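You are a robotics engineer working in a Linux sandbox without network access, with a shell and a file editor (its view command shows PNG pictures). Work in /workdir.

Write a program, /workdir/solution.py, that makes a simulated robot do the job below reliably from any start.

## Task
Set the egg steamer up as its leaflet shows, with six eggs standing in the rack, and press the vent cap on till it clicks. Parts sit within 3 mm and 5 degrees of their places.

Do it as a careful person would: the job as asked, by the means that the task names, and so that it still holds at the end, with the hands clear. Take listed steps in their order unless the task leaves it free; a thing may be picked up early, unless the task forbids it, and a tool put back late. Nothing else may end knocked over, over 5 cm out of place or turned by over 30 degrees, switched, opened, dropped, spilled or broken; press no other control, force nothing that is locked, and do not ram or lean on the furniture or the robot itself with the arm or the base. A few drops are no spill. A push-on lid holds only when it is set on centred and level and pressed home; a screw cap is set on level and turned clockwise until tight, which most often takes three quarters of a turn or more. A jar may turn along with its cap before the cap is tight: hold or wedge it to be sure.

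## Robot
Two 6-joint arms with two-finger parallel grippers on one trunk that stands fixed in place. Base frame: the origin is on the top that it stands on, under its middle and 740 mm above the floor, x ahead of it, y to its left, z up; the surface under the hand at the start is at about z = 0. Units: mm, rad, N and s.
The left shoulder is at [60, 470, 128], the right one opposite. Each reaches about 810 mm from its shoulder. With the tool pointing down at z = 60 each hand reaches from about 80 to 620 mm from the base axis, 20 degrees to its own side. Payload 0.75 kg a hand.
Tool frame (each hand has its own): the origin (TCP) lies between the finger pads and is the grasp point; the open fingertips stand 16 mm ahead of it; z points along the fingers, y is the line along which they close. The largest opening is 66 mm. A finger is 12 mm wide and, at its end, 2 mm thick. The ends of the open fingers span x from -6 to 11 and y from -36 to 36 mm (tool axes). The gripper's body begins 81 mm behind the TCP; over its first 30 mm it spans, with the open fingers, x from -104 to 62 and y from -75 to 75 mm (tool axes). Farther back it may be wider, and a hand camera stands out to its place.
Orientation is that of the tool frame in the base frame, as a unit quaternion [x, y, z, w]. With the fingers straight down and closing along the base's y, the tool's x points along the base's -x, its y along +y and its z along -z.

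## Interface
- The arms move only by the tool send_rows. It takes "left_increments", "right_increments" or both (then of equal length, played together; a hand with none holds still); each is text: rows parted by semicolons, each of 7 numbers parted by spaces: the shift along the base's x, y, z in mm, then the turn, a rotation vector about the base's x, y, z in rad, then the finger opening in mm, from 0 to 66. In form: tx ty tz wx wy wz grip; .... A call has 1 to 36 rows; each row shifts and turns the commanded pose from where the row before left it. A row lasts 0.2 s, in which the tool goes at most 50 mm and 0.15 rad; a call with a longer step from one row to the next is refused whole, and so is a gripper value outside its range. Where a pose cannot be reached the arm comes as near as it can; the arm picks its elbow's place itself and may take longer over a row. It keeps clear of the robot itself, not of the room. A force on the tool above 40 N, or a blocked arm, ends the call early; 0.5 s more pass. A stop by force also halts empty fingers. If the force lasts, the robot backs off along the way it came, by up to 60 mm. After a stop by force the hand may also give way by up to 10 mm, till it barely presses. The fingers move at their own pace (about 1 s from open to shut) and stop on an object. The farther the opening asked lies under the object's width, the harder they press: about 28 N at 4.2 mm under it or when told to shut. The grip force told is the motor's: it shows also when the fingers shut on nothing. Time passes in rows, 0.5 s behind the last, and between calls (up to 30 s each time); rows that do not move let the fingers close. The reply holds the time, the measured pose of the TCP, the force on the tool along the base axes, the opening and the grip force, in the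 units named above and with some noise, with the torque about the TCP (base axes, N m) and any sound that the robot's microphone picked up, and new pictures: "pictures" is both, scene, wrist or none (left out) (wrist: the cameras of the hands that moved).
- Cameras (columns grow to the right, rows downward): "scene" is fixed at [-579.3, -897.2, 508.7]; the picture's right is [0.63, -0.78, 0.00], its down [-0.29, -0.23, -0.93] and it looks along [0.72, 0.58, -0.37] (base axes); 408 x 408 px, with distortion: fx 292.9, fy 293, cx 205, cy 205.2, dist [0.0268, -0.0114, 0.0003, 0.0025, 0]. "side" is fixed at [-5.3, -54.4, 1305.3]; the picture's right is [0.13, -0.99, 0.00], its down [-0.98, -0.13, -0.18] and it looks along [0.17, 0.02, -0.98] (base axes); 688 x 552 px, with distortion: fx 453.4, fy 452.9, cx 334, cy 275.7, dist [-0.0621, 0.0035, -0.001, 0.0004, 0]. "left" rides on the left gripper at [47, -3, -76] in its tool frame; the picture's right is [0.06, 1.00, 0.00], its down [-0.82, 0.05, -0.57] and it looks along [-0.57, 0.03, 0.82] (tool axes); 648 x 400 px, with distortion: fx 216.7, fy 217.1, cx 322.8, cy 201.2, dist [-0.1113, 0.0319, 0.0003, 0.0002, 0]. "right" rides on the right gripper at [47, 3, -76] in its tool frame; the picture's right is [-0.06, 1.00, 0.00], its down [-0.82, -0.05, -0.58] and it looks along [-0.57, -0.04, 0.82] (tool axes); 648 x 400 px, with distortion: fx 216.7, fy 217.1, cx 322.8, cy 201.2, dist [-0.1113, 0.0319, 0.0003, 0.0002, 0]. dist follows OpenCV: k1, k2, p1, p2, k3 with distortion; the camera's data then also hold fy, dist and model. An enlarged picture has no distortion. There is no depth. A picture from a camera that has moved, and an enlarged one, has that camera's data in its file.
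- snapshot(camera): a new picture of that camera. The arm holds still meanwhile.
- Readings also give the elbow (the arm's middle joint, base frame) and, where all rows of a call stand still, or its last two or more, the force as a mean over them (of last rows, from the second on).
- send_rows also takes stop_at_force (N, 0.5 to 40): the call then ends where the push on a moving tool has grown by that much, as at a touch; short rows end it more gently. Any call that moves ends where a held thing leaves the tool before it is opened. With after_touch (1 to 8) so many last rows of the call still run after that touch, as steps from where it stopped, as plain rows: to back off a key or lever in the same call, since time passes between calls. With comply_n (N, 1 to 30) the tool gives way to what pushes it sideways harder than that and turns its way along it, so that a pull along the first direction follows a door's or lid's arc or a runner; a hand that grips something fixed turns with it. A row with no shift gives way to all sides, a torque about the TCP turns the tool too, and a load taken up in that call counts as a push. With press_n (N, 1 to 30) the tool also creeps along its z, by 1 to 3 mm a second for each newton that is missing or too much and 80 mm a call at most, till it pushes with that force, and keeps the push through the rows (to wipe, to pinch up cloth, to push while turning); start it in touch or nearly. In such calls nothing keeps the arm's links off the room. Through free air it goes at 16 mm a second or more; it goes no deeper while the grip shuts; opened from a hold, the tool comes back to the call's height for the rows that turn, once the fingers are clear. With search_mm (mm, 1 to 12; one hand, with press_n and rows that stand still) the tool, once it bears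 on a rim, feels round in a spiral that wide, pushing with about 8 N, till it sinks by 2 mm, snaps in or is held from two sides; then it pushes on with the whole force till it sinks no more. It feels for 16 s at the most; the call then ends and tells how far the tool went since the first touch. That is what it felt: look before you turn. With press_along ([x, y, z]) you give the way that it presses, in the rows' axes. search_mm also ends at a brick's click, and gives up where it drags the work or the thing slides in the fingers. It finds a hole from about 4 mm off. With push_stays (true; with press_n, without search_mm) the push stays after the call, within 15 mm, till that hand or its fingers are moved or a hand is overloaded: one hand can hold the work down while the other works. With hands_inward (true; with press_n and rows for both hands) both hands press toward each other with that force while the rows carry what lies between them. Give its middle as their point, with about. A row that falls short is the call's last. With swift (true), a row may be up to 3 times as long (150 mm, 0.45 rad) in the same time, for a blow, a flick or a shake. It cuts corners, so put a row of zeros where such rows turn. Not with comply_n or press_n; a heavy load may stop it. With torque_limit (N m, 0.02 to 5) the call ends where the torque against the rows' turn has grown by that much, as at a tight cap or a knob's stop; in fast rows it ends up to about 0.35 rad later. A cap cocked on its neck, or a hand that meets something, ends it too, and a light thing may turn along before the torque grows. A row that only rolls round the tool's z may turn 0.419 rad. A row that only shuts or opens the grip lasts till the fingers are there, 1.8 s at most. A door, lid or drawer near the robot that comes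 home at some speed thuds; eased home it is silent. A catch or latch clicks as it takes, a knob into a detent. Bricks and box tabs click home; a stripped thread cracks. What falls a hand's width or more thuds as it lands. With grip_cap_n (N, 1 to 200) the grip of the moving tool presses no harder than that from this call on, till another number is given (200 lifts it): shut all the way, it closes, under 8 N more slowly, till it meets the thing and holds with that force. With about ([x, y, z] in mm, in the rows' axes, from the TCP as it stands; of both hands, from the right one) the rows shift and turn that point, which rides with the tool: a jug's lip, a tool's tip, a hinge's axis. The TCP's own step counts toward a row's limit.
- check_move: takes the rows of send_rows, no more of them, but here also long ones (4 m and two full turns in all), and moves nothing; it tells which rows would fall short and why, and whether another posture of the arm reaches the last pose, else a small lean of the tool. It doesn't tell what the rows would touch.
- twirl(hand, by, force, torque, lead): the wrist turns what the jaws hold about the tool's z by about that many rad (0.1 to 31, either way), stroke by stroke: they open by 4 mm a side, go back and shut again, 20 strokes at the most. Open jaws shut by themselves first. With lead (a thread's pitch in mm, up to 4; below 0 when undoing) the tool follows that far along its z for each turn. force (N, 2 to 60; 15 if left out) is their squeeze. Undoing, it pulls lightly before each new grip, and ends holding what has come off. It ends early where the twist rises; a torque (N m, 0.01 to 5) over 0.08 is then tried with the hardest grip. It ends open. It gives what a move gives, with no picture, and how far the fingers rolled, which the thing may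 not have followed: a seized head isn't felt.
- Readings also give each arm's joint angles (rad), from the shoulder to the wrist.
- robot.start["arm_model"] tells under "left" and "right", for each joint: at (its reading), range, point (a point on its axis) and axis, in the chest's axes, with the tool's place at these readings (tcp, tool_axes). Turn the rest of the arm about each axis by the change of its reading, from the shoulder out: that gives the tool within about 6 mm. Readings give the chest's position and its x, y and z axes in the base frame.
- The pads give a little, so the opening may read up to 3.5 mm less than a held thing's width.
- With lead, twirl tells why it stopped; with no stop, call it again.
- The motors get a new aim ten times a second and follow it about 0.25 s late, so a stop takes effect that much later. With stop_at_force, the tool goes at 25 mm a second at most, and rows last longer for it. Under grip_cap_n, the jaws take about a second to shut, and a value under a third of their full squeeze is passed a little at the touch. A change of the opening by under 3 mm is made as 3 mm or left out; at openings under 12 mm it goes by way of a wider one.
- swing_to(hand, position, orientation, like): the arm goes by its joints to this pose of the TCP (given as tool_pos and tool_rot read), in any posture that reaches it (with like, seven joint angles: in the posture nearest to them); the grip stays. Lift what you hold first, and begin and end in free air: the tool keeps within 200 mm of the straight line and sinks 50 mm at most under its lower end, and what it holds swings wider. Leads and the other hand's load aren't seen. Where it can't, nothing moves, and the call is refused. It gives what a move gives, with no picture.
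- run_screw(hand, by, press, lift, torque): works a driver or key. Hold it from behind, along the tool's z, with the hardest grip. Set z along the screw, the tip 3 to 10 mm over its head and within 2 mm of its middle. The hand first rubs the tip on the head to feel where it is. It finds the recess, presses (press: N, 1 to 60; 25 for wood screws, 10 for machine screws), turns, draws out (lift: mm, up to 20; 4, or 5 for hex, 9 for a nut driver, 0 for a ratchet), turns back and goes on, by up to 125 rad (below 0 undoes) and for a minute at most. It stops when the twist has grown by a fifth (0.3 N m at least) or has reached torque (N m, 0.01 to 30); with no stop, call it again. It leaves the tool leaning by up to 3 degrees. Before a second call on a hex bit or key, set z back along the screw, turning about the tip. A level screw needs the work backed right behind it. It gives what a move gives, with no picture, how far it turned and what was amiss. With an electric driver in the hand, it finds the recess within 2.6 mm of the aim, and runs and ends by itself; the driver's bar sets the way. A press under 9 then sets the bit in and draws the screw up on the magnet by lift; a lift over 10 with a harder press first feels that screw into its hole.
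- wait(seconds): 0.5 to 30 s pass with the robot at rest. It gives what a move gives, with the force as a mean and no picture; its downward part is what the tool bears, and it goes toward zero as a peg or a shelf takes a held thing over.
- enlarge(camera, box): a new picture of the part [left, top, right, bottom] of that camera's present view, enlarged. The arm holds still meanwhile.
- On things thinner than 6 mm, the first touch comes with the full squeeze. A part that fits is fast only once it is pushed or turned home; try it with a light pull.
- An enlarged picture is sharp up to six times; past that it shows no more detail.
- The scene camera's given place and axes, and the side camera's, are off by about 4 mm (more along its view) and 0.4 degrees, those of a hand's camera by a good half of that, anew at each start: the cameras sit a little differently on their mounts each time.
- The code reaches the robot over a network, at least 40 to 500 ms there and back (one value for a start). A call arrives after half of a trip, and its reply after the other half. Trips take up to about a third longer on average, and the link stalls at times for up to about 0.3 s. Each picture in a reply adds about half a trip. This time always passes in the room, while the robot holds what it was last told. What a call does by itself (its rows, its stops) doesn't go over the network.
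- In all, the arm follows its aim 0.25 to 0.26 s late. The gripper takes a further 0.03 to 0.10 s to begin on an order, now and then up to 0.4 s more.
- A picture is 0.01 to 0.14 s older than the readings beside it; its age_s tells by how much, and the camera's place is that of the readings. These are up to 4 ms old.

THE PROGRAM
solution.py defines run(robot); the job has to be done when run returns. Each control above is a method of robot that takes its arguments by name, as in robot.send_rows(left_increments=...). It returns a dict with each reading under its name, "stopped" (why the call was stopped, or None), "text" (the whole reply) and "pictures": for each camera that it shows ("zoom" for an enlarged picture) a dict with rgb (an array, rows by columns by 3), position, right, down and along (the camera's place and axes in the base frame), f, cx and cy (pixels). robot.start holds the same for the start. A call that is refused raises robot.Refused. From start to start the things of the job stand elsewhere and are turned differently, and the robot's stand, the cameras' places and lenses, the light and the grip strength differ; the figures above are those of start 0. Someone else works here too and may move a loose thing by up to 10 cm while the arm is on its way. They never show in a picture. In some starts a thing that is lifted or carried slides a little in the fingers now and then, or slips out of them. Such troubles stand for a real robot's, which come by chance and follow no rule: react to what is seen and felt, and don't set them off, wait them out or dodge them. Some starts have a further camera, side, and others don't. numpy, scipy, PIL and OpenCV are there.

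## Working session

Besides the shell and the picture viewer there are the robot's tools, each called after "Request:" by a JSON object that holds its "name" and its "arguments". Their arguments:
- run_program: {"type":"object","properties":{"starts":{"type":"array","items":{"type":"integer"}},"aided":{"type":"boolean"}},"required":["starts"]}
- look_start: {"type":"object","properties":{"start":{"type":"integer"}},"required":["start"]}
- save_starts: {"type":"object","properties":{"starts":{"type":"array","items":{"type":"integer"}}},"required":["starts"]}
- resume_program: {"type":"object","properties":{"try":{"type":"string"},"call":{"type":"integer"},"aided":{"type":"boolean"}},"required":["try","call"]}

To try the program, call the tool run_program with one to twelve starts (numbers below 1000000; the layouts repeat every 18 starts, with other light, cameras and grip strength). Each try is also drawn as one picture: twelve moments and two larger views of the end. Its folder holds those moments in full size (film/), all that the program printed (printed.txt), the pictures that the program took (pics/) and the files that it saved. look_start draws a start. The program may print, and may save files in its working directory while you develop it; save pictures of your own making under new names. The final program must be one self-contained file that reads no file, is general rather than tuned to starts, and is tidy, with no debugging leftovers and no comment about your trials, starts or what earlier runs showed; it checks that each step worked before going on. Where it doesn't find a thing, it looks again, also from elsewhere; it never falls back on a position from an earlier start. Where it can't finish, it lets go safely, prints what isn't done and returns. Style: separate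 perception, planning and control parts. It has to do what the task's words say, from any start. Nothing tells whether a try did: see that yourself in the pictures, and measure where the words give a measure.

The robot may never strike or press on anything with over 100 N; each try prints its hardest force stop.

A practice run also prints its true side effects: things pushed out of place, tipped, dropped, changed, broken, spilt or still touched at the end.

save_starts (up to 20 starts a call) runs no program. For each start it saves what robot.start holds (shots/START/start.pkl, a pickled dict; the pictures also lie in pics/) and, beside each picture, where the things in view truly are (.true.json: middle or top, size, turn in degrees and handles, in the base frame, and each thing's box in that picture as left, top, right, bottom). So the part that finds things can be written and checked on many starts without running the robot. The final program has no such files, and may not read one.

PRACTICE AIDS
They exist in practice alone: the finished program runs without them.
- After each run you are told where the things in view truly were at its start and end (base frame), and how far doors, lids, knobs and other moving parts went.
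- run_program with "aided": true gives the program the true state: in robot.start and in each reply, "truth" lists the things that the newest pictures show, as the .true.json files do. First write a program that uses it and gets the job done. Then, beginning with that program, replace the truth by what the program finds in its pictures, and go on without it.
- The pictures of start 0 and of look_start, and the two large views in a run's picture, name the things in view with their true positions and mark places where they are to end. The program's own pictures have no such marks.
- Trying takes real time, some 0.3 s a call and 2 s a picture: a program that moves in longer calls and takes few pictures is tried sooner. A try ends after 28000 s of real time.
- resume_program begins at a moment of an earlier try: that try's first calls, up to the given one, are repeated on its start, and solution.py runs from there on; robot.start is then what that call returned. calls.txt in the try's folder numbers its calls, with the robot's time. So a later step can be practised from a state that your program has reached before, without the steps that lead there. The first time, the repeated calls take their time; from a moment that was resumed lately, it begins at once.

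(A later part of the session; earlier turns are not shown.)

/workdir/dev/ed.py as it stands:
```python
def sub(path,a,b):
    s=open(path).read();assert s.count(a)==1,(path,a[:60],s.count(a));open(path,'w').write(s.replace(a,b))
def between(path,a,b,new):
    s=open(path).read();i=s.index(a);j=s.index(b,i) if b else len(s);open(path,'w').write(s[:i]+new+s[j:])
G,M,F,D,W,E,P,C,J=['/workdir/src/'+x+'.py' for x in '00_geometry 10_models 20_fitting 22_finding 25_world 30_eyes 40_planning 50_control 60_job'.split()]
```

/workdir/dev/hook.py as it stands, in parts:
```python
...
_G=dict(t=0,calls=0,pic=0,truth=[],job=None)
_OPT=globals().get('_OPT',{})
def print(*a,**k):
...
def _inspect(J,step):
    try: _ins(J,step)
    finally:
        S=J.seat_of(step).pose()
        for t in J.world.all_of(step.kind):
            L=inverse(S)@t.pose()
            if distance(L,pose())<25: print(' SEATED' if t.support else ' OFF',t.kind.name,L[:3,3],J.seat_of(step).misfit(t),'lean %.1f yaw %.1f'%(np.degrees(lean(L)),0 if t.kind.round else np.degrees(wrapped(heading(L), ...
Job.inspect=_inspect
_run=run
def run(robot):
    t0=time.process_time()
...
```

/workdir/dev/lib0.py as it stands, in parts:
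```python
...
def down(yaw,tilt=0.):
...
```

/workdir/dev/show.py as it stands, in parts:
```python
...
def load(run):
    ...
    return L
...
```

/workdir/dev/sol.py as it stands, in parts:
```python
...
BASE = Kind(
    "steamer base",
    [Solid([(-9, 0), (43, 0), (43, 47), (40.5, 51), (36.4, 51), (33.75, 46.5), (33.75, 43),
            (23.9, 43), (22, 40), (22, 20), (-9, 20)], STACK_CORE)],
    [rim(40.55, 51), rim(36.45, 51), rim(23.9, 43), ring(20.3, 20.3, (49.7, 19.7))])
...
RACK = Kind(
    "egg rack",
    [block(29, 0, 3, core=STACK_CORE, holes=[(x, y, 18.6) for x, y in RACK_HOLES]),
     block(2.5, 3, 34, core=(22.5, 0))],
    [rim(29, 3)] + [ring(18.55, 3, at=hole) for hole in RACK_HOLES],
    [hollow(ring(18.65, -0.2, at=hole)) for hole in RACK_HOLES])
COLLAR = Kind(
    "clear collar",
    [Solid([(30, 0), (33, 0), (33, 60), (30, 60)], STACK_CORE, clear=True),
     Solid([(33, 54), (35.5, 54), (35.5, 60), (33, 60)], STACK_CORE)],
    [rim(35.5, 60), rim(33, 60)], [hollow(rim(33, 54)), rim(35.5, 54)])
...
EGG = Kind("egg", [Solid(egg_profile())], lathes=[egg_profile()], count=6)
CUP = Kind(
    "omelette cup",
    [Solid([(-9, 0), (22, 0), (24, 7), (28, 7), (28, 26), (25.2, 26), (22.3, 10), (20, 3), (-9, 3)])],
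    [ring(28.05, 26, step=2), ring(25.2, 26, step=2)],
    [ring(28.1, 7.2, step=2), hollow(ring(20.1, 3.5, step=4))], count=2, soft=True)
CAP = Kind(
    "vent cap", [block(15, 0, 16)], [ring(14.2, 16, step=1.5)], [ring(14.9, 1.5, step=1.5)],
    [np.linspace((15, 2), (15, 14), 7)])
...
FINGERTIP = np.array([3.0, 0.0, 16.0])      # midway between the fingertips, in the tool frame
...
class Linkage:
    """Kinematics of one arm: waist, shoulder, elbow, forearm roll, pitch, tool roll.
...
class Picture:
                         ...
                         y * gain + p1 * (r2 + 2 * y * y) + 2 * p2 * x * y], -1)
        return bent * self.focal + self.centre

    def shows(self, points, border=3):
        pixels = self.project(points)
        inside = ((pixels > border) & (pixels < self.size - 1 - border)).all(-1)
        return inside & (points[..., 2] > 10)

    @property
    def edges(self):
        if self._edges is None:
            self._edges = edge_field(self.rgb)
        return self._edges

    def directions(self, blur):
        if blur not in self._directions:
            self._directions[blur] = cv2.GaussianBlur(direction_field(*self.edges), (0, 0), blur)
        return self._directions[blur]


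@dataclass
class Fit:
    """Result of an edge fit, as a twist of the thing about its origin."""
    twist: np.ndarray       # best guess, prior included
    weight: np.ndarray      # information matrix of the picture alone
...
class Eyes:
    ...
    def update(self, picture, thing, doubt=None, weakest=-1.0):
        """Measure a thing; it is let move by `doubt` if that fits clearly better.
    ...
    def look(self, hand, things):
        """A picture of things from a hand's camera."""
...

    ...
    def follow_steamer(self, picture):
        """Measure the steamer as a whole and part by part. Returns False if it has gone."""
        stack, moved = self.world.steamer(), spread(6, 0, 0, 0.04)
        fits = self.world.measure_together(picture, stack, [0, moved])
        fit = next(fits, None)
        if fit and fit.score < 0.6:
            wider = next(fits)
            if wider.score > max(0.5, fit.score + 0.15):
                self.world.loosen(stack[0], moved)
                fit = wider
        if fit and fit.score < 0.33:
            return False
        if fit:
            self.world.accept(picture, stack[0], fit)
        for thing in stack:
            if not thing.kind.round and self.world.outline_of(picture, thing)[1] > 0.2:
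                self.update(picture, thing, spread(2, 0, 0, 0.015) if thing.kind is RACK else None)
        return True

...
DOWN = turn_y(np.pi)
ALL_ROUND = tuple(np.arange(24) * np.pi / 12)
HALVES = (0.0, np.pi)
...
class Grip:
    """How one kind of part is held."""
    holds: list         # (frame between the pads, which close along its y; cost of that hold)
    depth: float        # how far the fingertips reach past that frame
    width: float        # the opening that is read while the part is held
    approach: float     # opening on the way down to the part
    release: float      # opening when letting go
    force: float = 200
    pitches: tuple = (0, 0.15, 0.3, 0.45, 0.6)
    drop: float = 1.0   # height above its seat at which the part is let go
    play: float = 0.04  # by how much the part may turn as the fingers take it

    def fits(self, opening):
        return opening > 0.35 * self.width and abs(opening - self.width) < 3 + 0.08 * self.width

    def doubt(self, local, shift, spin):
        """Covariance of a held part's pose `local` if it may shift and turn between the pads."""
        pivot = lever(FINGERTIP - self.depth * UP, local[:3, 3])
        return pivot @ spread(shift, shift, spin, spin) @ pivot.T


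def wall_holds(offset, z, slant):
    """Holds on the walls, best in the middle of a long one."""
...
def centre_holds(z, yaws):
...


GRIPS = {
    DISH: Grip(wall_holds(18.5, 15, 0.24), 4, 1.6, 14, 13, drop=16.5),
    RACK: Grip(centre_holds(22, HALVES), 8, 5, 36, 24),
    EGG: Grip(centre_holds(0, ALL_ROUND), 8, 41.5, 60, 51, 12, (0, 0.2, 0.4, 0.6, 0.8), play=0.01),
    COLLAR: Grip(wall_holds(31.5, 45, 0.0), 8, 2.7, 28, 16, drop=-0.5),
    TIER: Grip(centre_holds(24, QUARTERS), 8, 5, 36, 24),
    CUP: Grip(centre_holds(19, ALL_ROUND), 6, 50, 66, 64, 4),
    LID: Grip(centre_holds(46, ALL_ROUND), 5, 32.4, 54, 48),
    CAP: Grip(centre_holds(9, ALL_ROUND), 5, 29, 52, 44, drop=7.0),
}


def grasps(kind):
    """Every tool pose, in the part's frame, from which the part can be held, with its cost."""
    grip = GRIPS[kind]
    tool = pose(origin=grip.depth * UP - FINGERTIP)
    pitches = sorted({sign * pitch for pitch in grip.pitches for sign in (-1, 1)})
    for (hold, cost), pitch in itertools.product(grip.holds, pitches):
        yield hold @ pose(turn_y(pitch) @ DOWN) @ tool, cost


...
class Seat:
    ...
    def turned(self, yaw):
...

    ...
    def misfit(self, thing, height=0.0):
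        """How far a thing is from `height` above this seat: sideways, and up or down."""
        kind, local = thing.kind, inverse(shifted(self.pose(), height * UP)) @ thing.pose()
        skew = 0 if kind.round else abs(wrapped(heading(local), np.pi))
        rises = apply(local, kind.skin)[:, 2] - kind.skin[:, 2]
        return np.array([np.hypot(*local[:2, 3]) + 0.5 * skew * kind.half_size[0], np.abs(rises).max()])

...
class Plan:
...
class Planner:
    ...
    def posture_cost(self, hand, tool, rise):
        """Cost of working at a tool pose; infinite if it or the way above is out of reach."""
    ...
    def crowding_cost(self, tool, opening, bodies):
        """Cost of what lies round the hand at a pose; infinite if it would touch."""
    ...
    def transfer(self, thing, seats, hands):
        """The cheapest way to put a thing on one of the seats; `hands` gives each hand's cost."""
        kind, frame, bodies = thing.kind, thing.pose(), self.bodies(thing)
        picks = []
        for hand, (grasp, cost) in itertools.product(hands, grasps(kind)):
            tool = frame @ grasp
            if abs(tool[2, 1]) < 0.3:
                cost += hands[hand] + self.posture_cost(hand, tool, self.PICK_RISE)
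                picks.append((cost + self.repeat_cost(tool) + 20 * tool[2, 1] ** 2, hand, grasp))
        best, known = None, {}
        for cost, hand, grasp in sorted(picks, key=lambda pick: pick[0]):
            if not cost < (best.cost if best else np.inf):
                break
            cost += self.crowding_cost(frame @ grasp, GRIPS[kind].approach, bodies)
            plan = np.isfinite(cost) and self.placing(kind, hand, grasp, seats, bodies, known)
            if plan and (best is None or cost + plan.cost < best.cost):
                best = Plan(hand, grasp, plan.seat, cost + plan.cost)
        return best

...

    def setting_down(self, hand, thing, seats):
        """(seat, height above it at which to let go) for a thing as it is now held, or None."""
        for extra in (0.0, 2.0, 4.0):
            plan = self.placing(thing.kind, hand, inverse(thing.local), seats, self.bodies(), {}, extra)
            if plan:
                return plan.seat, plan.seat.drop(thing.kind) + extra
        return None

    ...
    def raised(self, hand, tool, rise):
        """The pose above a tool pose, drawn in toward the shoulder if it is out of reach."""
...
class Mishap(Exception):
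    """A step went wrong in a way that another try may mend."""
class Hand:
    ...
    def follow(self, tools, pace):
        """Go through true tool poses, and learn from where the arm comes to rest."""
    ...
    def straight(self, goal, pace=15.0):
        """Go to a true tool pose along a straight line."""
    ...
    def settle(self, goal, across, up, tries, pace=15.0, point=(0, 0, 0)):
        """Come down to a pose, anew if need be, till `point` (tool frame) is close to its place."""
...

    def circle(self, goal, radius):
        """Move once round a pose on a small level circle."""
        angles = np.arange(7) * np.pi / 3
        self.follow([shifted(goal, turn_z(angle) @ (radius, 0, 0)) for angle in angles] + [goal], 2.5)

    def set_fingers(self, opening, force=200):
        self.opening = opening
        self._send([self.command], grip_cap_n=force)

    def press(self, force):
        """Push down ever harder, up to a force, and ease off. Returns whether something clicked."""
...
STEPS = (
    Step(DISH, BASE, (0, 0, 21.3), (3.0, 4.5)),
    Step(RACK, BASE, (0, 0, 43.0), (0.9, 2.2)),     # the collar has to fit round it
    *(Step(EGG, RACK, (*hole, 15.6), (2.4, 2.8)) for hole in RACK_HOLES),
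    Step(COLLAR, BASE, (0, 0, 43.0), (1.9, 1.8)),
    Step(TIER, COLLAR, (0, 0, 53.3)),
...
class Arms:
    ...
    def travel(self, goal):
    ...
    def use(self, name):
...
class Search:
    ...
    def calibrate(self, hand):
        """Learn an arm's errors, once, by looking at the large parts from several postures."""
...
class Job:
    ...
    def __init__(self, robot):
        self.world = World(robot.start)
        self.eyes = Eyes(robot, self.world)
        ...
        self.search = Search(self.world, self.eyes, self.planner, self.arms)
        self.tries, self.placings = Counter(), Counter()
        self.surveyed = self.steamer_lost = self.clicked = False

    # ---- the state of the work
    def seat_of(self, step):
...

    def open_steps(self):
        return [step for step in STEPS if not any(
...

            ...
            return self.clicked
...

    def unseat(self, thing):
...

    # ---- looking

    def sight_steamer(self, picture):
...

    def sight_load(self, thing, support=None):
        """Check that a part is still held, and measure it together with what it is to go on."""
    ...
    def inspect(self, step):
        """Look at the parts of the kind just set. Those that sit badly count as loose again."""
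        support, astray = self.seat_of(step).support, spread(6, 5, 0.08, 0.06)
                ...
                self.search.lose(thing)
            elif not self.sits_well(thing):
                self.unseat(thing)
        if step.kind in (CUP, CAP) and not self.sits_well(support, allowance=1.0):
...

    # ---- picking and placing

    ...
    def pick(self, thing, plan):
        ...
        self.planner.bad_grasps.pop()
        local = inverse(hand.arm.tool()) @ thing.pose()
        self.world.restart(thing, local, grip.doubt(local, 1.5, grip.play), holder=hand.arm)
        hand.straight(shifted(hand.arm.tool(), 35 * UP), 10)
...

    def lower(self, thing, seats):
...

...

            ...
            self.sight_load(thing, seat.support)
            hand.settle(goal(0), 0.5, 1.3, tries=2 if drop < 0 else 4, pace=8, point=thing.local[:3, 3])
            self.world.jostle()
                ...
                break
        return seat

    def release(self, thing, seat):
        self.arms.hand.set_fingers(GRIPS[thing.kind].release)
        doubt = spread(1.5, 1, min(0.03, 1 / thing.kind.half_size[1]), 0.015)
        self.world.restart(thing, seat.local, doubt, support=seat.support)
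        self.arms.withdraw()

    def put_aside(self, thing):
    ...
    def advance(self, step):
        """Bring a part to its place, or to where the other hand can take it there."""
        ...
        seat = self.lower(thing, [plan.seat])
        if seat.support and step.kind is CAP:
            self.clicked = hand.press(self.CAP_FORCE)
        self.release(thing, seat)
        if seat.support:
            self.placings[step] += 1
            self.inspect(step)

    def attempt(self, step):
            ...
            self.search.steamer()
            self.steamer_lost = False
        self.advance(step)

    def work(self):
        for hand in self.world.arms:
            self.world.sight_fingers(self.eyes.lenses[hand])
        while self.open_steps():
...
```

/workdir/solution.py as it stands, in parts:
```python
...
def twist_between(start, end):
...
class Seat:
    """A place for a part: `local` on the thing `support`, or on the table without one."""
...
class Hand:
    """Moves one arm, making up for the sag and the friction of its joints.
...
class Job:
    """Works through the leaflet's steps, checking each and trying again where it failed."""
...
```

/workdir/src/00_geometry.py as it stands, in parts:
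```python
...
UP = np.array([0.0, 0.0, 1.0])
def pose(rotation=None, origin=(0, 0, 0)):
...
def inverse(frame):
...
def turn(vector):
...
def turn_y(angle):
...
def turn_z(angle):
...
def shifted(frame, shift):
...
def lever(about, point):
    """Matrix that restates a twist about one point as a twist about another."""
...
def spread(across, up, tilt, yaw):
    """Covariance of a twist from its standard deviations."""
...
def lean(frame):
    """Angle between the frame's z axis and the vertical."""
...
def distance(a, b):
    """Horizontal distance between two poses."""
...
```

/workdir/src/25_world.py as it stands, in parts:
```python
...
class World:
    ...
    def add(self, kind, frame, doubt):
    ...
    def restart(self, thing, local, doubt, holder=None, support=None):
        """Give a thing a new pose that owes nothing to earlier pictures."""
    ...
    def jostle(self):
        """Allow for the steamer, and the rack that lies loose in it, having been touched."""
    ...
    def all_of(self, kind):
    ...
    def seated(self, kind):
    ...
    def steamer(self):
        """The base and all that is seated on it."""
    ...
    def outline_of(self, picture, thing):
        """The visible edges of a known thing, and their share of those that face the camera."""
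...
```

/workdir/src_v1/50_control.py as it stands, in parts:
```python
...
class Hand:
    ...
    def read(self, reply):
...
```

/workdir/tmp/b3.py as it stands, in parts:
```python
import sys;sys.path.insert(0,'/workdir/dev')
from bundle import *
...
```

```bash
cd /workdir && cat > tmp/e1.py <<'EOF'
import sys; sys.path.insert(0,'/workdir/dev')
from ed import *
# ---- planning
sub(P,'''    play: float = 0.04  # by how much the part may turn as the fingers take it
''','''    play: float = 0.04  # by how much the part may turn as the fingers take it
    sag: float = 0.0    # by how much it tips for each mm that its middle lies beside the pads
''')
sub(P,'''    def doubt(self, local, shift, spin):
        """Covariance of a held part's pose `local` if it may shift and turn between the pads."""
        pivot = lever(FINGERTIP - self.depth * UP, local[:3, 3])
        return pivot @ spread(shift, shift, spin, spin) @ pivot.T
''','''    @property
    def pinch(self):
        """The point between the pads, in the tool frame."""
        return FINGERTIP - self.depth * UP

    def doubt(self, local, shift, spin):
        """Covariance of a held part's pose `local` if it may shift and turn between the pads."""
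        pivot = lever(self.pinch, local[:3, 3])
        return pivot @ spread(shift, shift, spin, spin) @ pivot.T

    def hanging(self, tool, frame):
        """The pose in the tool frame that a part takes on as it is lifted from `frame`."""
        local = inverse(tool) @ frame
        tip = turn(self.sag * np.cross(tool[2, :3], local[:3, 3] - self.pinch))
        return pose(tip, self.pinch - tip @ self.pinch) @ local
''')
sub(P,'''    RACK: Grip(centre_holds(22, HALVES), 8, 5, 36, 24),
''','''    RACK: Grip(centre_holds(22, HALVES), 8, 5, 36, 24),
''')
sub(P,'''    COLLAR: Grip(wall_holds(31.5, 45, 0.0), 8, 2.7, 28, 16, drop=-0.5),
''','''    COLLAR: Grip(wall_holds(31.5, 45, 0.0), 8, 2.7, 28, 16, drop=10.0, sag=0.0006),
''')
sub(P,'''    CAP: Grip(centre_holds(9, ALL_ROUND), 5, 29, 52, 44, drop=7.0),
}


def grasps(kind):
    """Every tool pose, in the part's frame, from which the part can be held, with its cost."""
    grip = GRIPS[kind]
    tool = pose(origin=grip.depth * UP - FINGERTIP)
    pitches = sorted({sign * pitch for pitch in grip.pitches for sign in (-1, 1)})
    for (hold, cost), pitch in itertools.product(grip.holds, pitches):
        yield hold @ pose(turn_y(pitch) @ DOWN) @ tool, cost
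''','''    CAP: Grip(centre_holds(9, ALL_ROUND), 5, 29, 52, 44, drop=7.0),
}
SLIDING_GRIPS = {   # for parts that are slid where they lie; the rack's fin is free of eggs at its ends
    RACK: Grip([(pose(turn_z(yaw), (x, 0, 30)), 0) for yaw in HALVES for x in (-20, 20)], 4, 5, 15, 15),
    COLLAR: GRIPS[COLLAR],
}
''')
sub(P,'''    @property
    def pinch(self):''','''    def grasps(self):
        """Every tool pose, in the part's frame, from which the part can be held, with its cost."""
        pitches = sorted({sign * pitch for pitch in self.pitches for sign in (-1, 1)})
        for (hold, cost), pitch in itertools.product(self.holds, pitches):
            yield hold @ pose(turn_y(pitch) @ DOWN) @ pose(origin=-self.pinch), cost

    @property
    def pinch(self):''')
sub(P,'itertools.product(hands, grasps(kind))','itertools.product(hands, GRIPS[kind].grasps())')
sub(P,'''        """How far a thing is from `height` above this seat: sideways, and up or down."""''','''        """How far a thing is from `height` above this seat: sideways, and up at its highest."""''')
sub(P,'''0.5 * skew * kind.half_size[0], np.abs(rises).max()])''','''0.5 * skew * kind.half_size[0], rises.max()])''')
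sub(P,'''    def setting_down(self, hand, thing, seats):''','''    def sliding(self, thing, seat, working):
        """A plan to slide a thing to a seat close by, or None."""
        grip, frame, bodies = SLIDING_GRIPS[thing.kind], thing.pose(), self.bodies(thing)
        seat = seat.turned(np.pi * (frame[:3, 0] @ seat.pose()[:3, 0] < 0))
        plans = []
        for hand, (grasp, cost) in itertools.product(self.world.arms, grip.grasps()):
            cost += 3 * (hand != working) + self.posture_cost(hand, frame @ grasp, self.PLACE_RISE)
            if np.isfinite(cost):
                cost += self.crowding_cost(frame @ grasp, grip.approach, bodies)
            if np.isfinite(cost):
                plans.append(Plan(hand, grasp, seat, cost))
        return min(plans, default=None, key=lambda plan: plan.cost)

    def setting_down(self, hand, thing, seats):''')
# ---- control
between(C,'    def circle(self','    def set_fingers','''    def drag(self, goal):
        """Slide what is held to a pose close by, pulling harder as long as it lags."""
        for _ in range(5):
            self.straight(goal, 3)
            if distance(self.arm.tool(), goal) < 0.4:
                break

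    def bed_in(self, goal):
        """Sink slowly to a pose and move once round it, so that what is held finds its groove."""
        self.straight(goal, 4)
        angles = np.arange(7) * np.pi / 3
        self.follow([shifted(goal, turn_z(angle) @ (1.5, 0, 0)) for angle in angles] + [goal], 2.5)

''')
# ---- eyes
sub(E,'''            if not thing.kind.round and self.world.outline_of(picture, thing)[1] > 0.2:
                self.update(picture, thing, spread(2, 0, 0, 0.015) if thing.kind is RACK else None)
''','''            shifts = spread(2, 0, 0, 0.015) if thing.kind in (BASE, RACK) else None
            if not thing.kind.round and self.world.outline_of(picture, thing)[1] > 0.17:
                self.update(picture, thing, shifts)
''')
# ---- job
sub(J,'''        self.tries, self.placings = Counter(), Counter()
''','''        self.tries, self.placings = Counter(), Counter()
        self.off_place = set()      # seated parts that are to be slid into place
''')
between(J,'    def open_steps(self)','    # ---- looking','''    def part_at(self, step):
        return next((thing for thing in self.world.seated(step.kind)
                     if distance(thing.local, pose(origin=step.spot)) < 15), None)

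    def open_steps(self):
        return [step for step in STEPS if self.part_at(step) in (None, *self.off_place)]

    def sits_well(self, thing, leeway):
        """Whether a part is in one of its places; more is allowed the oftener it has been set."""
        if thing.kind is CAP:
            return self.clicked
        return any((self.seat_of(step).misfit(thing) - 0.3 * max(0, self.placings[step] - 1)
                    < np.multiply(step.tolerance, leeway)).all()
                   for step in STEPS if step.kind is thing.kind)

    def judge(self, thing, leeway=1.0):
        """Mark a part that sits badly to be slid into place, or count it as loose again."""
        self.off_place.discard(thing)
        if self.sits_well(thing, leeway):
            return
        if thing.kind in SLIDING_GRIPS and distance(thing.local, pose()) < 8 and lean(thing.local) < 0.1:
            self.off_place.add(thing)
        else:
            self.world.restart(thing, thing.pose(), spread(1.5, 1, 0.01, 0.015))

''')
sub(J,'''        """Look at the parts of the kind just set. Those that sit badly count as loose again."""''','''        """Look at the parts of the kind just set, and at what may have been pushed with them."""''')
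between(J,'''            elif not self.sits_well(thing):
                self.unseat(thing)''','''    # ---- picking and placing''','''            else:
                self.judge(thing)
        if step.kind in (EGG, CUP, CAP):
            self.judge(support, leeway=1.6)
        if step in self.open_steps():
            if step.kind is COLLAR:
                self.judge(self.world.all_of(RACK)[0])
            raise Mishap("the %s is not in its place" % step.kind.name)

''')
sub(J,'''        local = inverse(hand.arm.tool()) @ thing.pose()
        self.world.restart(thing, local, grip.doubt(local, 1.5''','''        local = grip.hanging(hand.arm.tool(), thing.pose())
        self.world.restart(thing, local, grip.doubt(local, 1.5''')
between(J,'''            hand.settle(goal(0), 0.5, 1.3, tries=2 if''','''        return seat
''','''            hand.settle(goal(0), 0.5, 1.3, tries=4, pace=8, point=thing.local[:3, 3])
            self.world.jostle()
            self.sight_load(thing, seat.support)
            if not seat.support or (seat.misfit(thing, drop) < (1.0, 2.5)).all():
                break
''')
sub(J,'''    def release(self, thing, seat):
        self.arms.hand.set_fingers(GRIPS[thing.kind].release)
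''','''    def release(self, thing, seat):
        self.arms.hand.set_fingers(GRIPS[thing.kind].release)
        self.let_lie(thing, seat)

    def let_lie(self, thing, seat):
''')
sub(J,'''        if seat.support and step.kind is CAP:
            self.clicked = hand.press(self.CAP_FORCE)
        self.release(thing, seat)
        if seat.support:
            self.placings[step] += 1
            self.inspect(step)
''','''        if seat.support and step.kind is COLLAR:
            hand.bed_in(shifted(seat.pose() @ inverse(thing.local), -0.5 * UP))
        if seat.support and step.kind is CAP:
            self.clicked = hand.press(self.CAP_FORCE)
        self.release(thing, seat)
        if seat.support:
            self.placings[step] += 1
            self.inspect(step)

    def adjust(self, step):
        """Slide a part that lies a little off its place, without lifting it."""
        thing, grip = self.part_at(step), SLIDING_GRIPS[step.kind]
        plan = self.planner.sliding(thing, self.seat_of(step), self.arms.hand.name)
        if plan:
            self.search.calibrate(plan.hand)
            hand = self.arms.use(plan.hand)
            self.arms.travel(self.planner.raised(hand.name, thing.pose() @ plan.grasp, 70))
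            hand.set_fingers(grip.approach)
            self.sight_steamer(self.eyes.look(hand.name, self.world.steamer()))
            hand.settle(thing.pose() @ plan.grasp, 0.6, 1.5, tries=4, pace=10)
            try:
                hand.set_fingers(0, grip.force)
                goal = plan.seat.pose() @ plan.grasp
                hand.drag(np.c_[goal[:, :3], np.r_[goal[:2, 3], hand.arm.tool()[2:, 3]]])
                if step.kind is COLLAR:
                    hand.bed_in(shifted(goal, -0.5 * UP))
            finally:
                hand.set_fingers(grip.release)
            self.world.jostle()
            self.let_lie(thing, plan.seat)
        self.placings[step] += 1
        self.inspect(step)
''')
sub(J,'''            self.steamer_lost = False
        self.advance(step)
''','''            self.steamer_lost = False
        if self.part_at(step):
            self.adjust(step)
        else:
            self.advance(step)
''')
H='/workdir/dev/hook.py'
sub(H,"print(' SEATED' if t.support else ' OFF'","print((' SLIDE' if t in J.off_place else ' SEATED') if t.support else ' OFF'")
EOF
python tmp/e1.py && grep -n "def distance" -A4 src/00_geometry.py; grep -n "def turn\b\|def turn(" -A3 src/00_geometry.py; grep -n "def lean" -A4 src/00_geometry.py; ls dev; cat dev/o_noegg.py
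```

```text
109:def distance(a, b):
110-    """Horizontal distance between two poses."""
111-    return np.hypot(*(a[:2, 3] - b[:2, 3]))
112-
113-
46:def turn(vector):
47-    return cv2.Rodrigues(np.array(vector, float))[0]
48-
49-
104:def lean(frame):
105-    """Angle between the frame's z axis and the vertical."""
106-    return np.arccos(np.clip(frame[2, 2], -1, 1))
107-
108-
__pycache__
bundle.py
carve.py
collect.py
ed.py
exp_ik.py
exp_ik2.py
fit0.py
fit_exp.py
hist.py
hook.py
lg
lib0.py
mont.py
noise.py
o_noegg.py
plot.py
replay.py
show.py
sol.py
surv.py
tr.py
_OPT={'skip':['egg']}
```

```bash
cd /workdir && cat > tmp/e2.py <<'EOF'
import sys; sys.path.insert(0,'/workdir/dev')
from ed import *
sub(J,'''                hand.drag(np.c_[goal[:, :3], np.r_[goal[:2, 3], hand.arm.tool()[2:, 3]]])
''','''                hand.drag(shifted(goal, (hand.arm.tool() - goal)[2, 3] * UP))
''')
H='/workdir/dev/hook.py'
sub(H,"_run=run\n",'''_adj=Job.adjust
def _adjust(J,step):
    print(' ADJUST',step.kind.name,J.part_at(step).local[:3,3]);_adj(J,step)
Job.adjust=_adjust
_drag=Hand.drag
def _dr(h,goal):
    c=_G['calls'];T=h.arm.tool();_drag(h,goal);print('      drag calls',_G['calls']-c,'wanted',twist_between(T,goal)[:3],'miss',twist_between(goal,h.arm.tool())[:3])
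Hand.drag=_dr
if _OPT.get('push'):
    _att=Job.attempt
    def _attempt(J,step):
        so=Job.seat_of
        if step.kind is COLLAR and J.tries[step]==1:
            Job.seat_of=lambda J,s:Seat(so(J,s).support,shifted(so(J,s).local,np.array([*_OPT['push'],0])*(s.kind is RACK)))
            try: J.adjust(STEPS[1])
            except Mishap: pass
            Job.seat_of=so;J.off_place.clear();J.placings[STEPS[1]]=1
        _att(J,step)
    Job.attempt=_attempt
_run=run
''')
EOF
python tmp/e2.py; echo "_OPT={'push':(2.5,-2.5)}" > dev/o_push.py; cat build.sh; ./build.sh dev/o_push.py dev/hook.py; python -c "import ast;ast.parse(open('solution.py').read())"
```

```text
#!/bin/bash
# build.sh [extra files]: concatenates src parts (and dev extras) into solution.py / dev/sol.py
cd /workdir
cat src/[0-9]*.py > dev/sol.py
cat src/[0-9]*.py "$@" > solution.py
```

Request:
{"name": "run_program", "arguments": {"starts": [10,5], "aided": true}}

```text
start 10: the program ran to its end; ended at 742 s after 339 calls; force stops 0; side effects: steamer egg2 broken; picture: runs/025_start10/film.png
truly, at the start (base frame, mm): steamer base middle [243.0, 9.0, 26.0], turned 176.0 degrees; water dish middle [177.0, 214.0, 10.0], turned 87.0 degrees; egg rack middle [377.0, 225.0, 17.0], turned -103.0 degrees; clear collar middle [178.0, -212.0, 30.0], turned 1.0 degrees; upper tier middle [500.0, -364.0, 18.0], turned -20.0 degrees; omelette cup middle [277.0, -339.0, 13.0], turned -57.0 degrees; omelette cup middle [278.0, -483.0, 13.0], turned -52.0 degrees; steamer lid middle [450.0, -69.0, 32.0], turned -90.0 degrees; white egg middle [290.0, 443.0, 36.0], turned -2.0 degrees; white egg middle [349.0, 441.0, 36.0], turned -2.0 degrees; white egg middle [98.0,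 327.0, 22.0], turned 41.0 degrees; white egg middle [287.0, 385.0, 36.0], turned -2.0 degrees; white egg middle [175.0, 394.0, 28.0], turned 15.0 degrees; white egg middle [414.0, 524.0, 28.0], turned -94.0 degrees; vent cap middle [202.0, -430.0, 8.0], turned 99.0 degrees; wooden egg stand middle [348.0, 412.0, 11.0], turned -2.0 degrees
truly, at the end (base frame, mm): steamer base middle [243.0, 9.0, 26.0], turned 176.0 degrees; water dish middle [243.0, 6.0, 31.0], turned 176.0 degrees; egg rack middle [244.0, 7.0, 60.0], turned -4.0 degrees; clear collar middle [178.0, -212.0, 30.0], turned 1.0 degrees; upper tier middle [500.0, -364.0, 18.0], turned -20.0 degrees; omelette cup middle [277.0, -339.0, 13.0], turned -57.0 degrees; omelette cup middle [278.0, -483.0, 13.0], turned -52.0 degrees; steamer lid middle [450.0, -69.0, 32.0], turned -90.0 degrees; white egg middle [305.0, 32.0, 63.0], turned -53.0 degrees; white egg middle [301.0, -26.0, 62.0], turned 54.0 degrees; white egg middle [-8550.0, 2650.0, -60740.0], turned -169.0 degrees; white egg middle [246.0, 36.0, 63.0], turned -22.0 degrees; white egg middle [242.0, -22.0, 61.0], turned -34.0 degrees; white egg middle [187.0, 40.0, 62.0], turned -98.0 degrees; vent cap middle [202.0, -430.0, 8.0], turned 99.0 degrees; wooden egg stand middle [342.0, 413.0, 11.0], turned -3.0 degrees
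Trying again, as the egg is not in its place.
Stopped, as no egg was found. Not done: egg, clear collar, upper tier, omelette cup, omelette cup, lid, vent cap.
cpu 287 t 742 calls 339

start 5: the program ran to its end; ended at 1285 s after 494 calls; force stops 0; side effects: none; picture: runs/025_start5/film.png
truly, at the start (base frame, mm): steamer base middle [278.0, 2.0, 26.0], turned -87.0 degrees; water dish middle [202.0, 277.0, 10.0], turned -169.0 degrees; egg rack middle [382.0, 247.0, 17.0], turned -93.0 degrees; clear collar middle [243.0, -260.0, 30.0], turned -113.0 degrees; upper tier middle [537.0, -311.0, 18.0], turned 177.0 degrees; omelette cup middle [289.0, -534.0, 13.0], turned -108.0 degrees; omelette cup middle [393.0, -453.0, 13.0], turned 1.0 degrees; steamer lid middle [454.0, 25.0, 32.0], turned -86.0 degrees; white egg middle [281.0, 454.0, 36.0], turned 0.0 degrees; white egg middle [340.0, 454.0, 36.0], turned 0.0 degrees; white egg middle [399.0, 454.0, 36.0], turned 0.0 degrees; white egg middle [205.0, 399.0, 28.0], turned -70.0 degrees; white egg middle [258.0, 161.0, 28.0], turned 165.0 degrees; white egg middle [500.0, 432.0, 28.0], turned 3.0 degrees; vent cap middle [57.0, -341.0, 8.0], turned 84.0 degrees; steamer leaflet middle [639.0, 0.0, 133.0], turned -90.0 degrees
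truly, at the end (base frame, mm): steamer base middle [278.0, 2.0, 26.0], turned -87.0 degrees; water dish middle [280.0, 3.0, 31.0], turned 93.0 degrees; egg rack middle [281.0, 2.0, 60.0], turned -87.0 degrees; clear collar middle [281.0, 2.0, 73.0], turned -87.0 degrees; upper tier middle [281.0, 1.0, 114.0], turned 93.0 degrees; omelette cup middle [279.0, 51.0, 113.0], turned 15.0 degrees; omelette cup middle [283.0, -49.0, 113.0], turned 97.0 degrees; steamer lid middle [281.0, 2.0, 139.0], turned -87.0 degrees; white egg middle [313.0, -55.0, 62.0], turned -33.0 degrees; white egg middle [307.0, 63.0, 63.0], turned -131.0 degrees; white egg middle [252.0, 1.0, 62.0], turned -64.0 degrees; white egg middle [310.0, 4.0, 61.0], turned -117.0 degrees; white egg middle [249.0, 59.0, 61.0], turned -117.0 degrees; vent cap middle [281.0, 2.0, 169.0], turned 154.0 degrees; whipper bowl middle [280.0, 695.0, 38.0], turned -90.0 degrees; whipper base middle [298.0, 900.0, 72.0], turned -90.0 degrees
Trying again, as the water dish is not in its place.
Trying again, as the clear collar is not in its place.
Trying again, as the vent cap is not where it was seen.
Trying again, as the vent cap is not in its place.
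The steamer is set up and its vent cap has clicked.
cpu 167 t 1285 calls 494
```

```bash
cd /workdir; grep -nE "PLAN|Trying|OFF|SLIDE|ADJUST|REPLY|drag" runs/025_start10/dev.txt | cut -c1-170 | tail -22; echo; grep -nE "PLAN (clear|vent|water)|Trying|OFF|SLIDE|ADJUST|REPLY|drag|SEATED (clear|egg rack|vent)|PRESS" runs/025_start5/dev.txt | cut -c1-170
```

```text
57:  18|  10  PLAN water dish [178. 216.   0.] left cost 13.6 tilt 0.24 
124:  43| 113  PLAN egg rack [379. 224.   0.] left cost 2.0 tilt 0.00 
169:  64| 155  PLAN egg [290. 385.  30.] left cost 7.6 tilt 0.00 
224:  83| 191  PLAN egg [176. 392.  26.] left cost 5.0 tilt 0.00 
280: 103| 230  PLAN egg [292. 443.  30.] left cost 4.1 tilt 0.00 
331: 122| 266  PLAN egg [351. 442.  29.] left cost 5.4 tilt 0.00 
382: 142| 304  PLAN egg [414. 521.  27.] left cost 5.2 tilt 0.00 
439: 165| 353  PLAN egg [ 98. 329.  22.] left cost 24.6 tilt 0.74 
536: 208| 463    REPLY None {'heard': 'crash'} [-0.6, -1.4, -5.4] [0.3, 0.2, 0.1]
566: 212| 474 Trying again, as the egg is not in its place.

55:  17|  13  PLAN water dish [202. 275.   0.] left cost 14.7 tilt 0.24 
156:  64| 190  OFF water dish [  0.4 -15.1  14.4] [17.1 19.8] lean 5.2 yaw 2.7
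157:  64| 190 Trying again, as the water dish is not in its place.
158:  65| 194  PLAN water dish [288.   2.  35.] right cost 25.7 tilt 0.25 
290: 123| 356  SEATED egg rack [0.2 0.7 0.1] [0.8 0.2] lean 0.1 yaw -0.1
624: 242| 644  ADJUST egg rack [ 0.   1.3 43.4]
634: 255| 679       drag calls 5 wanted [3.9 2.9 0. ] miss [ 0.1 -0.  -0.2]
644: 259| 687  SEATED egg rack [ 0.2  0.  -0.1] [0.3 0.3] lean 0.2 yaw -0.1
645: 259| 687  PLAN clear collar [ 237. -259.    0.] right cost 5.1 tilt 0.00 
692: 285| 761  SLIDE clear collar [-0.3  0.6  2.7] [0.9 5. ] lean 1.3 yaw 0.3
693: 285| 761 Trying again, as the clear collar is not in its place.
694: 286| 766  ADJUST egg rack [ 2.9 -2.5 42.7]
707: 295| 788       drag calls 4 wanted [-2.6 -3.5  0. ] miss [ 0.3 -0.1  0.6]
718: 299| 795  SEATED egg rack [-0.4  0.5  0.8] [0.7 1.2] lean 0.2 yaw 0.1
719: 299| 795  ADJUST clear collar [ 1.2 -0.7 45.7]
730: 309| 824       drag calls 2 wanted [0.1 0.6 0. ] miss [-0.1  0.3  0.8]
743: 315| 844  SEATED clear collar [-0.  -0.1 -0.3] [ 0.2 -0.1] lean 0.1 yaw -0.1
924: 398|1053  PLAN vent cap [  53. -343.   -0.] right cost 10.3 tilt 0.15 
930: 404|1076 Trying again, as the vent cap is not where it was seen.
936: 410|1083  PLAN vent cap [  27. -257.   -0.] right cost 5.4 tilt 0.15 
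1037: 459|1200   PRESS False calls 10 [ -1.2   1.9 -10. ] [ 0.5 -0.5 -0.1]
1051: 463|1211  OFF vent cap [ 0.6 -0.5 -0.9] [ 0.7 -0.8] lean 0.3 yaw 0.0
1052: 463|1211 Trying again, as the vent cap is not in its place.
1053: 464|1217  PLAN vent cap [276.   4. 159.] right cost 5.7 tilt 0.14 
1092: 488|1265    REPLY None {'heard': 'snap'} [-0.7, -0.5, 0.5] [3.0, 7.7, 13.6]
1093: 489|1267   PRESS True calls 8 [-1.5 -2.9 -2.5] [ 1.1 -0.4 -0. ]
1107: 493|1274  SEATED vent cap [ 0.2 -0.1 -1.4] [ 0.2 -1.3] lean 0.4 yaw 0.0
```

```bash
cd /workdir && dev/lg 025_start10 160 213 | grep -v "wide\|-> \(base\|rack\)" | cut -c1-130 | head -90
```

```text
 160 settle 0.5/1.3 calls 4 [0.3 0.1 -0.6] [0 -0.1 0.1] F [-0.5, -1.7, 4.3]
 161 #161 left egg held sc 0.96 wk 0.92 seen 0.65 [0 -0.1 -0.5] [-0.1 -0.1 0]
 161 -> egg | err [0.2 -1.1 -0.7] lean 0 tt 4 ye 0.0
 161 #161 JOINT 7 sc 0.75 wk 0.69 [0 0.1 -0.3] [-0.1 0.1 0]
 161 #161 left base sc 0.75 wk 0.69 seen 0.18 [0 0.2 0.1] [0 0 0]
 161 misfit egg [0.4 -0.9] [0.4 -0.1 0]
 162 fingers (51,) 51.1 0.0
 165 #165 JOINT 8 sc 0.88 wk 0.84 [0 -0.1 0.2] [0 0.1 0]
 165 #165 left base sc 0.91 wk 0.86 seen 0.42 [-0.1 -0.1 0.1] [0 0 0]
 165 #165 left rack sc 0.88 wk 0.84 seen 0.38 [0.2 0 -0.1] [0 0 -0.1]
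 165 #165 left egg sc 0.98 wk 0.93 seen 1.00 [0.1 0 0.1] [-0.1 0 0]
 165 -> egg | err [-0.2 -1.1 0.3] lean 1 tt 0 ye 0.0
 165 #165 left egg sc 0.92 wk 0.85 seen 1.00 [0 -0.1 0.2] [0 -0.1 0]
 165 -> egg | err [-0.5 -1.3 0] lean 1 tt 0 ye 0.0
 165 #165 left egg sc 0.97 wk 0.92 seen 1.00 [0.1 0.1 1.4] [-0.4 -1.2 0]
 165 -> egg | err [0.1 -1 0.6] lean 1 tt 4 ye 0.0
 165 #165 left egg sc 0.94 wk 0.87 seen 1.00 [0 0 0.2] [-0.1 0 0]
 165 -> egg | err [-0.2 -0.7 1.1] lean 1 tt 0 ye 0.0
 165 #165 left egg sc 0.93 wk 0.87 seen 1.00 [-0.1 0 0.2] [-0.4 -0.2 0]
 165 -> egg | err [-0.6 -0.8 0.3] lean 1 tt 0 ye 0.0
 165 SEATED egg [-0.1 -0.1 1.3] [0.1 1.8] lean 1.3 yaw 0.0
 165 PLAN egg [98 329 22] left cost 24.6 tilt 0.74 
 167 #167 left egg sc 0.96 wk 0.91 seen 1.00 [0.9 0.3 -0.1] [0.1 0.1 0]
 167 -> egg | err [1.1 -0.7 0] lean 77 tt 76 ye 0.0
 168 fingers (60,) 59.8 0.0
 170 #170 left egg sc 0.89 wk 0.82 seen 1.00 [0.3 0.3 0.2] [0 -0.2 0.1]
 170 -> egg | err [1.4 -0.5 0.1] lean 77 tt 76 ye 0.0
 171 settle 1.2/1.5 calls 1 [-0.3 -0.2 -0.2] [0.2 0 0] F [0.3, -2.9, 3.6]
 172 fingers (0, 12) 40.9 10.5
 174 #174 left egg held sc 0.90 wk 0.75 seen 0.77 [-0.1 -1.3 0.2] [0.1 0 0]
 174 -> egg | err [1.6 -0.2 1.2] lean 77 tt 80 ye 0.0
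 176 #176 left egg held sc 0.89 wk 0.75 seen 0.79 [-0.1 0.1 0.1] [0.1 0 0]
 176 -> egg | err [1.7 -0.3 0.7] lean 77 tt 81 ye 0.0
 179 #179 left egg held sc 0.77 wk 0.66 seen 0.78 [0.1 0 0.1] [0.1 0.1 0]
 179 -> egg | err [-0.8 -1 0.8] lean 29 tt 32 ye 0.0
 179 #179 JOINT 8 sc 0.59 wk 0.43 [0.7 0 -0.2] [0 -0.1 0.1]
 179 #179 JOINT 8 sc 0.60 wk 0.44 [0.8 -0.1 -0.3] [0 -0.1 0.2]
 179 #179 left base sc 0.56 wk 0.30 seen 0.20 [0.2 -0.1 0.2] [-0.1 0 0]
 184 settle 0.5/1.3 calls 5 [-27.7 113.8 56.1] [18.3 20.8 -27.2] F [0.4, -0.6, 3.2]
 185 #185 left egg held sc 0.72 wk 0.61 seen 0.78 [0.1 0 0] [0.1 0.1 0]
 185 -> egg | err [0.1 -1.2 -0.6] lean 32 tt 30 ye 0.0
 185 #185 JOINT 8 sc 0.68 wk 0.55 [0.3 0.1 -0.6] [0.1 0 0.1]
 185 #185 left base sc 0.64 wk 0.35 seen 0.18 [0 0.1 0] [0 0 0]
 185 misfit egg [116.9 67.6] [-34.8 111.6 56.8]
 187 #187 left egg held sc 0.80 wk 0.69 seen 0.79 [0.1 -0.1 0.1] [0 1.9 -1.4]
 187 -> egg | err [0.4 -1 0.2] lean 30 tt 28 ye 0.0
 187 #187 JOINT 8 sc 0.59 wk 0.46 [0.3 -0.2 0] [0 0 0]
 187 #187 JOINT 8 sc 0.59 wk 0.45 [0.4 -0.2 -0.1] [0 0 0.1]
 187 #187 left base sc 0.51 wk 0.33 seen 0.21 [0.2 0 0.2] [0 0 0]
 187 #187 left rack sc 0.70 wk 0.47 seen 0.18 [0.3 0 0.1] [0 0 0]
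 191 settle 0.5/1.3 calls 4 [-23.5 108.5 50.4] [18.9 20.7 -23.2] F [-0.2, -1.5, 3.3]
 192 #192 left egg held sc 0.78 wk 0.73 seen 0.77 [0.1 0 0] [0.3 0.5 1.1]
 192 -> egg | err [0.8 -0.5 0.4] lean 28 tt 25 ye 0.0
 192 #192 JOINT 8 sc 0.66 wk 0.47 [0.1 0 -0.3] [-0.1 0 0.1]
 192 misfit egg [110.9 61.1] [-30.8 106.6 51.6]
 194 #194 left egg held sc 0.70 wk 0.64 seen 0.76 [0 0 0] [0.1 0.3 0.3]
 194 -> egg | err [1.2 -0.9 -0.4] lean 28 tt 25 ye 0.0
 194 #194 JOINT 8 sc 0.61 wk 0.49 [0 -0.1 -0.2] [-0.1 0.1 0]
 194 #194 left base sc 0.49 wk 0.29 seen 0.19 [0 0 0.1] [0 0 0]
 194 #194 left rack sc 0.78 wk 0.65 seen 0.22 [0.1 -0.1 0] [0 0 0]
 198 settle 0.5/1.3 calls 4 [-18.4 104 45.6] [18.5 19.1 -21.3] F [-0.6, 1.5, 1.8]
 199 #199 left egg held sc 0.73 wk 0.70 seen 0.75 [0.1 0 -0.1] [0.1 0.3 0.3]
 199 -> egg | err [0.9 -1.1 -0.4] lean 27 tt 23 ye 0.0
 199 #199 JOINT 8 sc 0.66 wk 0.49 [0.2 0.1 -0.1] [0 0 0.1]
 199 misfit egg [105.5 55.7] [-25.4 102.4 46.7]
 201 #201 left egg held sc 0.59 wk 0.50 seen 0.75 [0 0 0] [0.1 0.2 0.3]
 201 -> egg | err [0.5 -0.7 -0.2] lean 27 tt 23 ye 0.0
 201 #201 JOINT 8 sc 0.65 wk 0.51 [-0.3 -0.1 -0.2] [0 0 0]
 201 #201 left base sc 0.51 wk 0.34 seen 0.20 [-0.2 0 0.1] [0 0 0]
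 201 #201 left rack sc 0.85 wk 0.69 seen 0.26 [0 0 -0.1] [0 0 0]
 205 settle 0.5/1.3 calls 4 [-13.3 98.3 41] [17.4 17.9 -19.7] F [-0.7, -1.3, 3.0]
 206 #206 left egg held sc 0.69 wk 0.60 seen 0.75 [0 0 0] [0.1 0.2 0.3]
 206 -> egg | err [0.9 -0.7 0] lean 25 tt 21 ye 0.0
 206 #206 JOINT 8 sc 0.67 wk 0.53 [0.2 -0.1 -0.1] [0 0.1 0]
 206 #206 left rack sc 0.85 wk 0.74 seen 0.18 [0.2 0.1 0.2] [0 0 0]
 206 misfit egg [99.2 50.4] [-20.2 97.1 42]
 207 fingers (51,) 51.1 0.6
 208 REPLY None {'heard': 'crash'} [-0.6, -1.4, -5.4] [0.3, 0.2, 0.1]
 210 #210 JOINT 9 sc 0.79 wk 0.73 [0.3 -0.2 0.1] [-0.1 0 0]
 210 #210 left base sc 0.75 wk 0.69 seen 0.39 [0.2 -0.2 -0.1] [0 0 0]
 210 #210 left rack sc 0.92 wk 0.88 seen 0.20 [-0.1 0 -0.1] [0 0 0]
 210 #210 left egg sc 0.97 wk 0.93 seen 1.00 [0.1 0.3 -0.2] [0.4 0 0]
 210 -> egg | err [0.6 -1.2 0.1] lean 1 tt 0 ye 0.0
 210 #210 left egg sc 0.97 wk 0.93 seen 0.68 [0.1 0 0] [0 -0.1 0]
 210 -> egg | err [0.3 -1.3 0] lean 0 tt 0 ye 0.0
 210 #210 left egg sc 0.97 wk 0.93 seen 1.00 [-0.1 0.1 -0.2] [-0.4 -0.6 0]
 210 -> egg | err [0.7 -0.9 0.3] lean 2 tt 4 ye 0.0
 210 #210 left egg sc 0.92 wk 0.83 seen 0.75 [0 0.1 -0.1] [-0.1 0.2 0]
 210 -> egg | err [0.5 -0.7 1.1] lean 1 tt 0 ye 0.0
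 210 #210 left egg sc 0.85 wk 0.71 seen 1.00 [0 0.1 0.1] [-0.6 -0.3 0]
```

```bash
cd /workdir && sed -n 176,184p runs/025_start10/calls.txt | cut -c1-260; python - <<'EOF'
import pickle,numpy as np
np.set_printoptions(suppress=True,precision=2,linewidth=200)
M=pickle.load(open('runs/025_start10/moves.pkl','rb'))
for m in M:
    if 170<m['call']<192: print(m['call'],m['n'],m['q'],'err',m['err'][:3].round(),m['err'][3:],'way',m['way'][:3].round())
import sys; sys.path.insert(0,'dev')
from sol import *
s=pickle.load(open('shots/10/start.pkl','rb'))
print(Linkage(s,'left').limits)
EOF
```

```text
176 374.1 s enlarge
177 375.1 s send_rows
178 380.2 s send_rows
179 380.3 s enlarge
180 389.1 s send_rows
181 389.9 s send_rows
182 392.1 s send_rows
183 394.4 s send_rows
184 396.8 s send_rows
171 2 [-1.45  0.37  2.13  0.13  1.4  -0.03] err [-0. -0. -0.] [0. 0. 0.] way [  1.   1. -33.]
173 2 [-1.45  0.27  2.11  0.13  1.53 -0.02] err [ 0. -0. -0.] [ 0.  0. -0.] way [ 0.  0. 35.]
175 7 [-1.45 -0.01  1.72  0.15  2.19  0.07] err [-81. 335. 111.] [ 0.99  1.14 -1.44] way [  82. -340.   75.]
178 20 [-1.49  0.42  1.41  0.33  1.51 -1.21] err [-30. 118.  61.] [ 0.34  0.38 -0.5 ] way [  81. -335. -163.]
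181 8 [-1.49  0.44  1.44  0.33  1.46 -1.24] err [-29. 116.  60.] [ 0.33  0.38 -0.49] way [  30. -118.  -77.]
182 2 [-1.49  0.44  1.44  0.33  1.45 -1.25] err [-28. 114.  58.] [ 0.32  0.37 -0.48] way [  29. -116.  -60.]
183 2 [-1.49  0.45  1.44  0.34  1.45 -1.25] err [-27. 113.  57.] [ 0.32  0.37 -0.48] way [  28. -114.  -58.]
184 2 [-1.49  0.45  1.44  0.34  1.45 -1.26] err [-26. 112.  56.] [ 0.32  0.36 -0.47] way [  27. -113.  -57.]
186 7 [-1.53  0.45  1.41  0.43  1.51 -1.32] err [-25. 113.  55.] [ 0.36  0.37 -0.43] way [  24. -112.  -40.]
188 7 [-1.53  0.48  1.44  0.45  1.47 -1.4 ] err [-24. 112.  54.] [ 0.34  0.38 -0.41] way [  25. -114.  -71.]
189 2 [-1.54  0.48  1.43  0.45  1.47 -1.4 ] err [-23. 109.  53.] [ 0.34  0.37 -0.41] way [  24. -112.  -54.]
190 2 [-1.53  0.48  1.44  0.45  1.46 -1.41] err [-23. 109.  52.] [ 0.33  0.37 -0.41] way [  23. -109.  -53.]
191 2 [-1.54  0.49  1.43  0.46  1.46 -1.42] err [-22. 107.  51.] [ 0.33  0.36 -0.41] way [  23. -109.  -52.]
[[-3.05  3.05]
 [-1.62  1.42]
 [-0.16  2.91]
 [-3.05  3.05]
 [-1.83  2.2 ]
 [-3.05  3.05]]
```

```bash
cd /workdir && ls runs/025_start10 runs/025_start10/film
```

```text
runs/025_start10:
calls.txt
dev.txt
film
film.png
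fits.pkl
moves.pkl
pics
printed.txt
solution.py

runs/025_start10/film:
00_0s.png
01_51s.png
02_80s.png
03_105s.png
04_137s.png
05_173s.png
06_241s.png
07_313s.png
08_389s.png
09_483s.png
10_601s.png
11_742s.png
```

```bash
cd /workdir && cat > solution.py <<'EOF'
def run(robot):
    def show(r):
        print({k:r[k] for k in r if k not in('pictures','truth','text') and not k.startswith(('right','chest','left_tor','left_el','left_gr','left_w'))})
        print('   ',[l for l in r['text'].split('\n') if not l.startswith(('left','right','chest','t:'))])
    show(robot.send_rows(left_increments=';'.join(['0 0 15 0 0.05 0 66']*20+['0 20 0 0 0 0 66']*5)))
    show(robot.send_rows(left_increments=';'.join(['0 0 0 0 0 0 66']*3)))
    show(robot.send_rows(left_increments=';'.join(['0 0 -15 0 -0.05 0 66']*4+['0 0 0 0 0 0 66']*3)))
EOF
```

```text
(no output)
```

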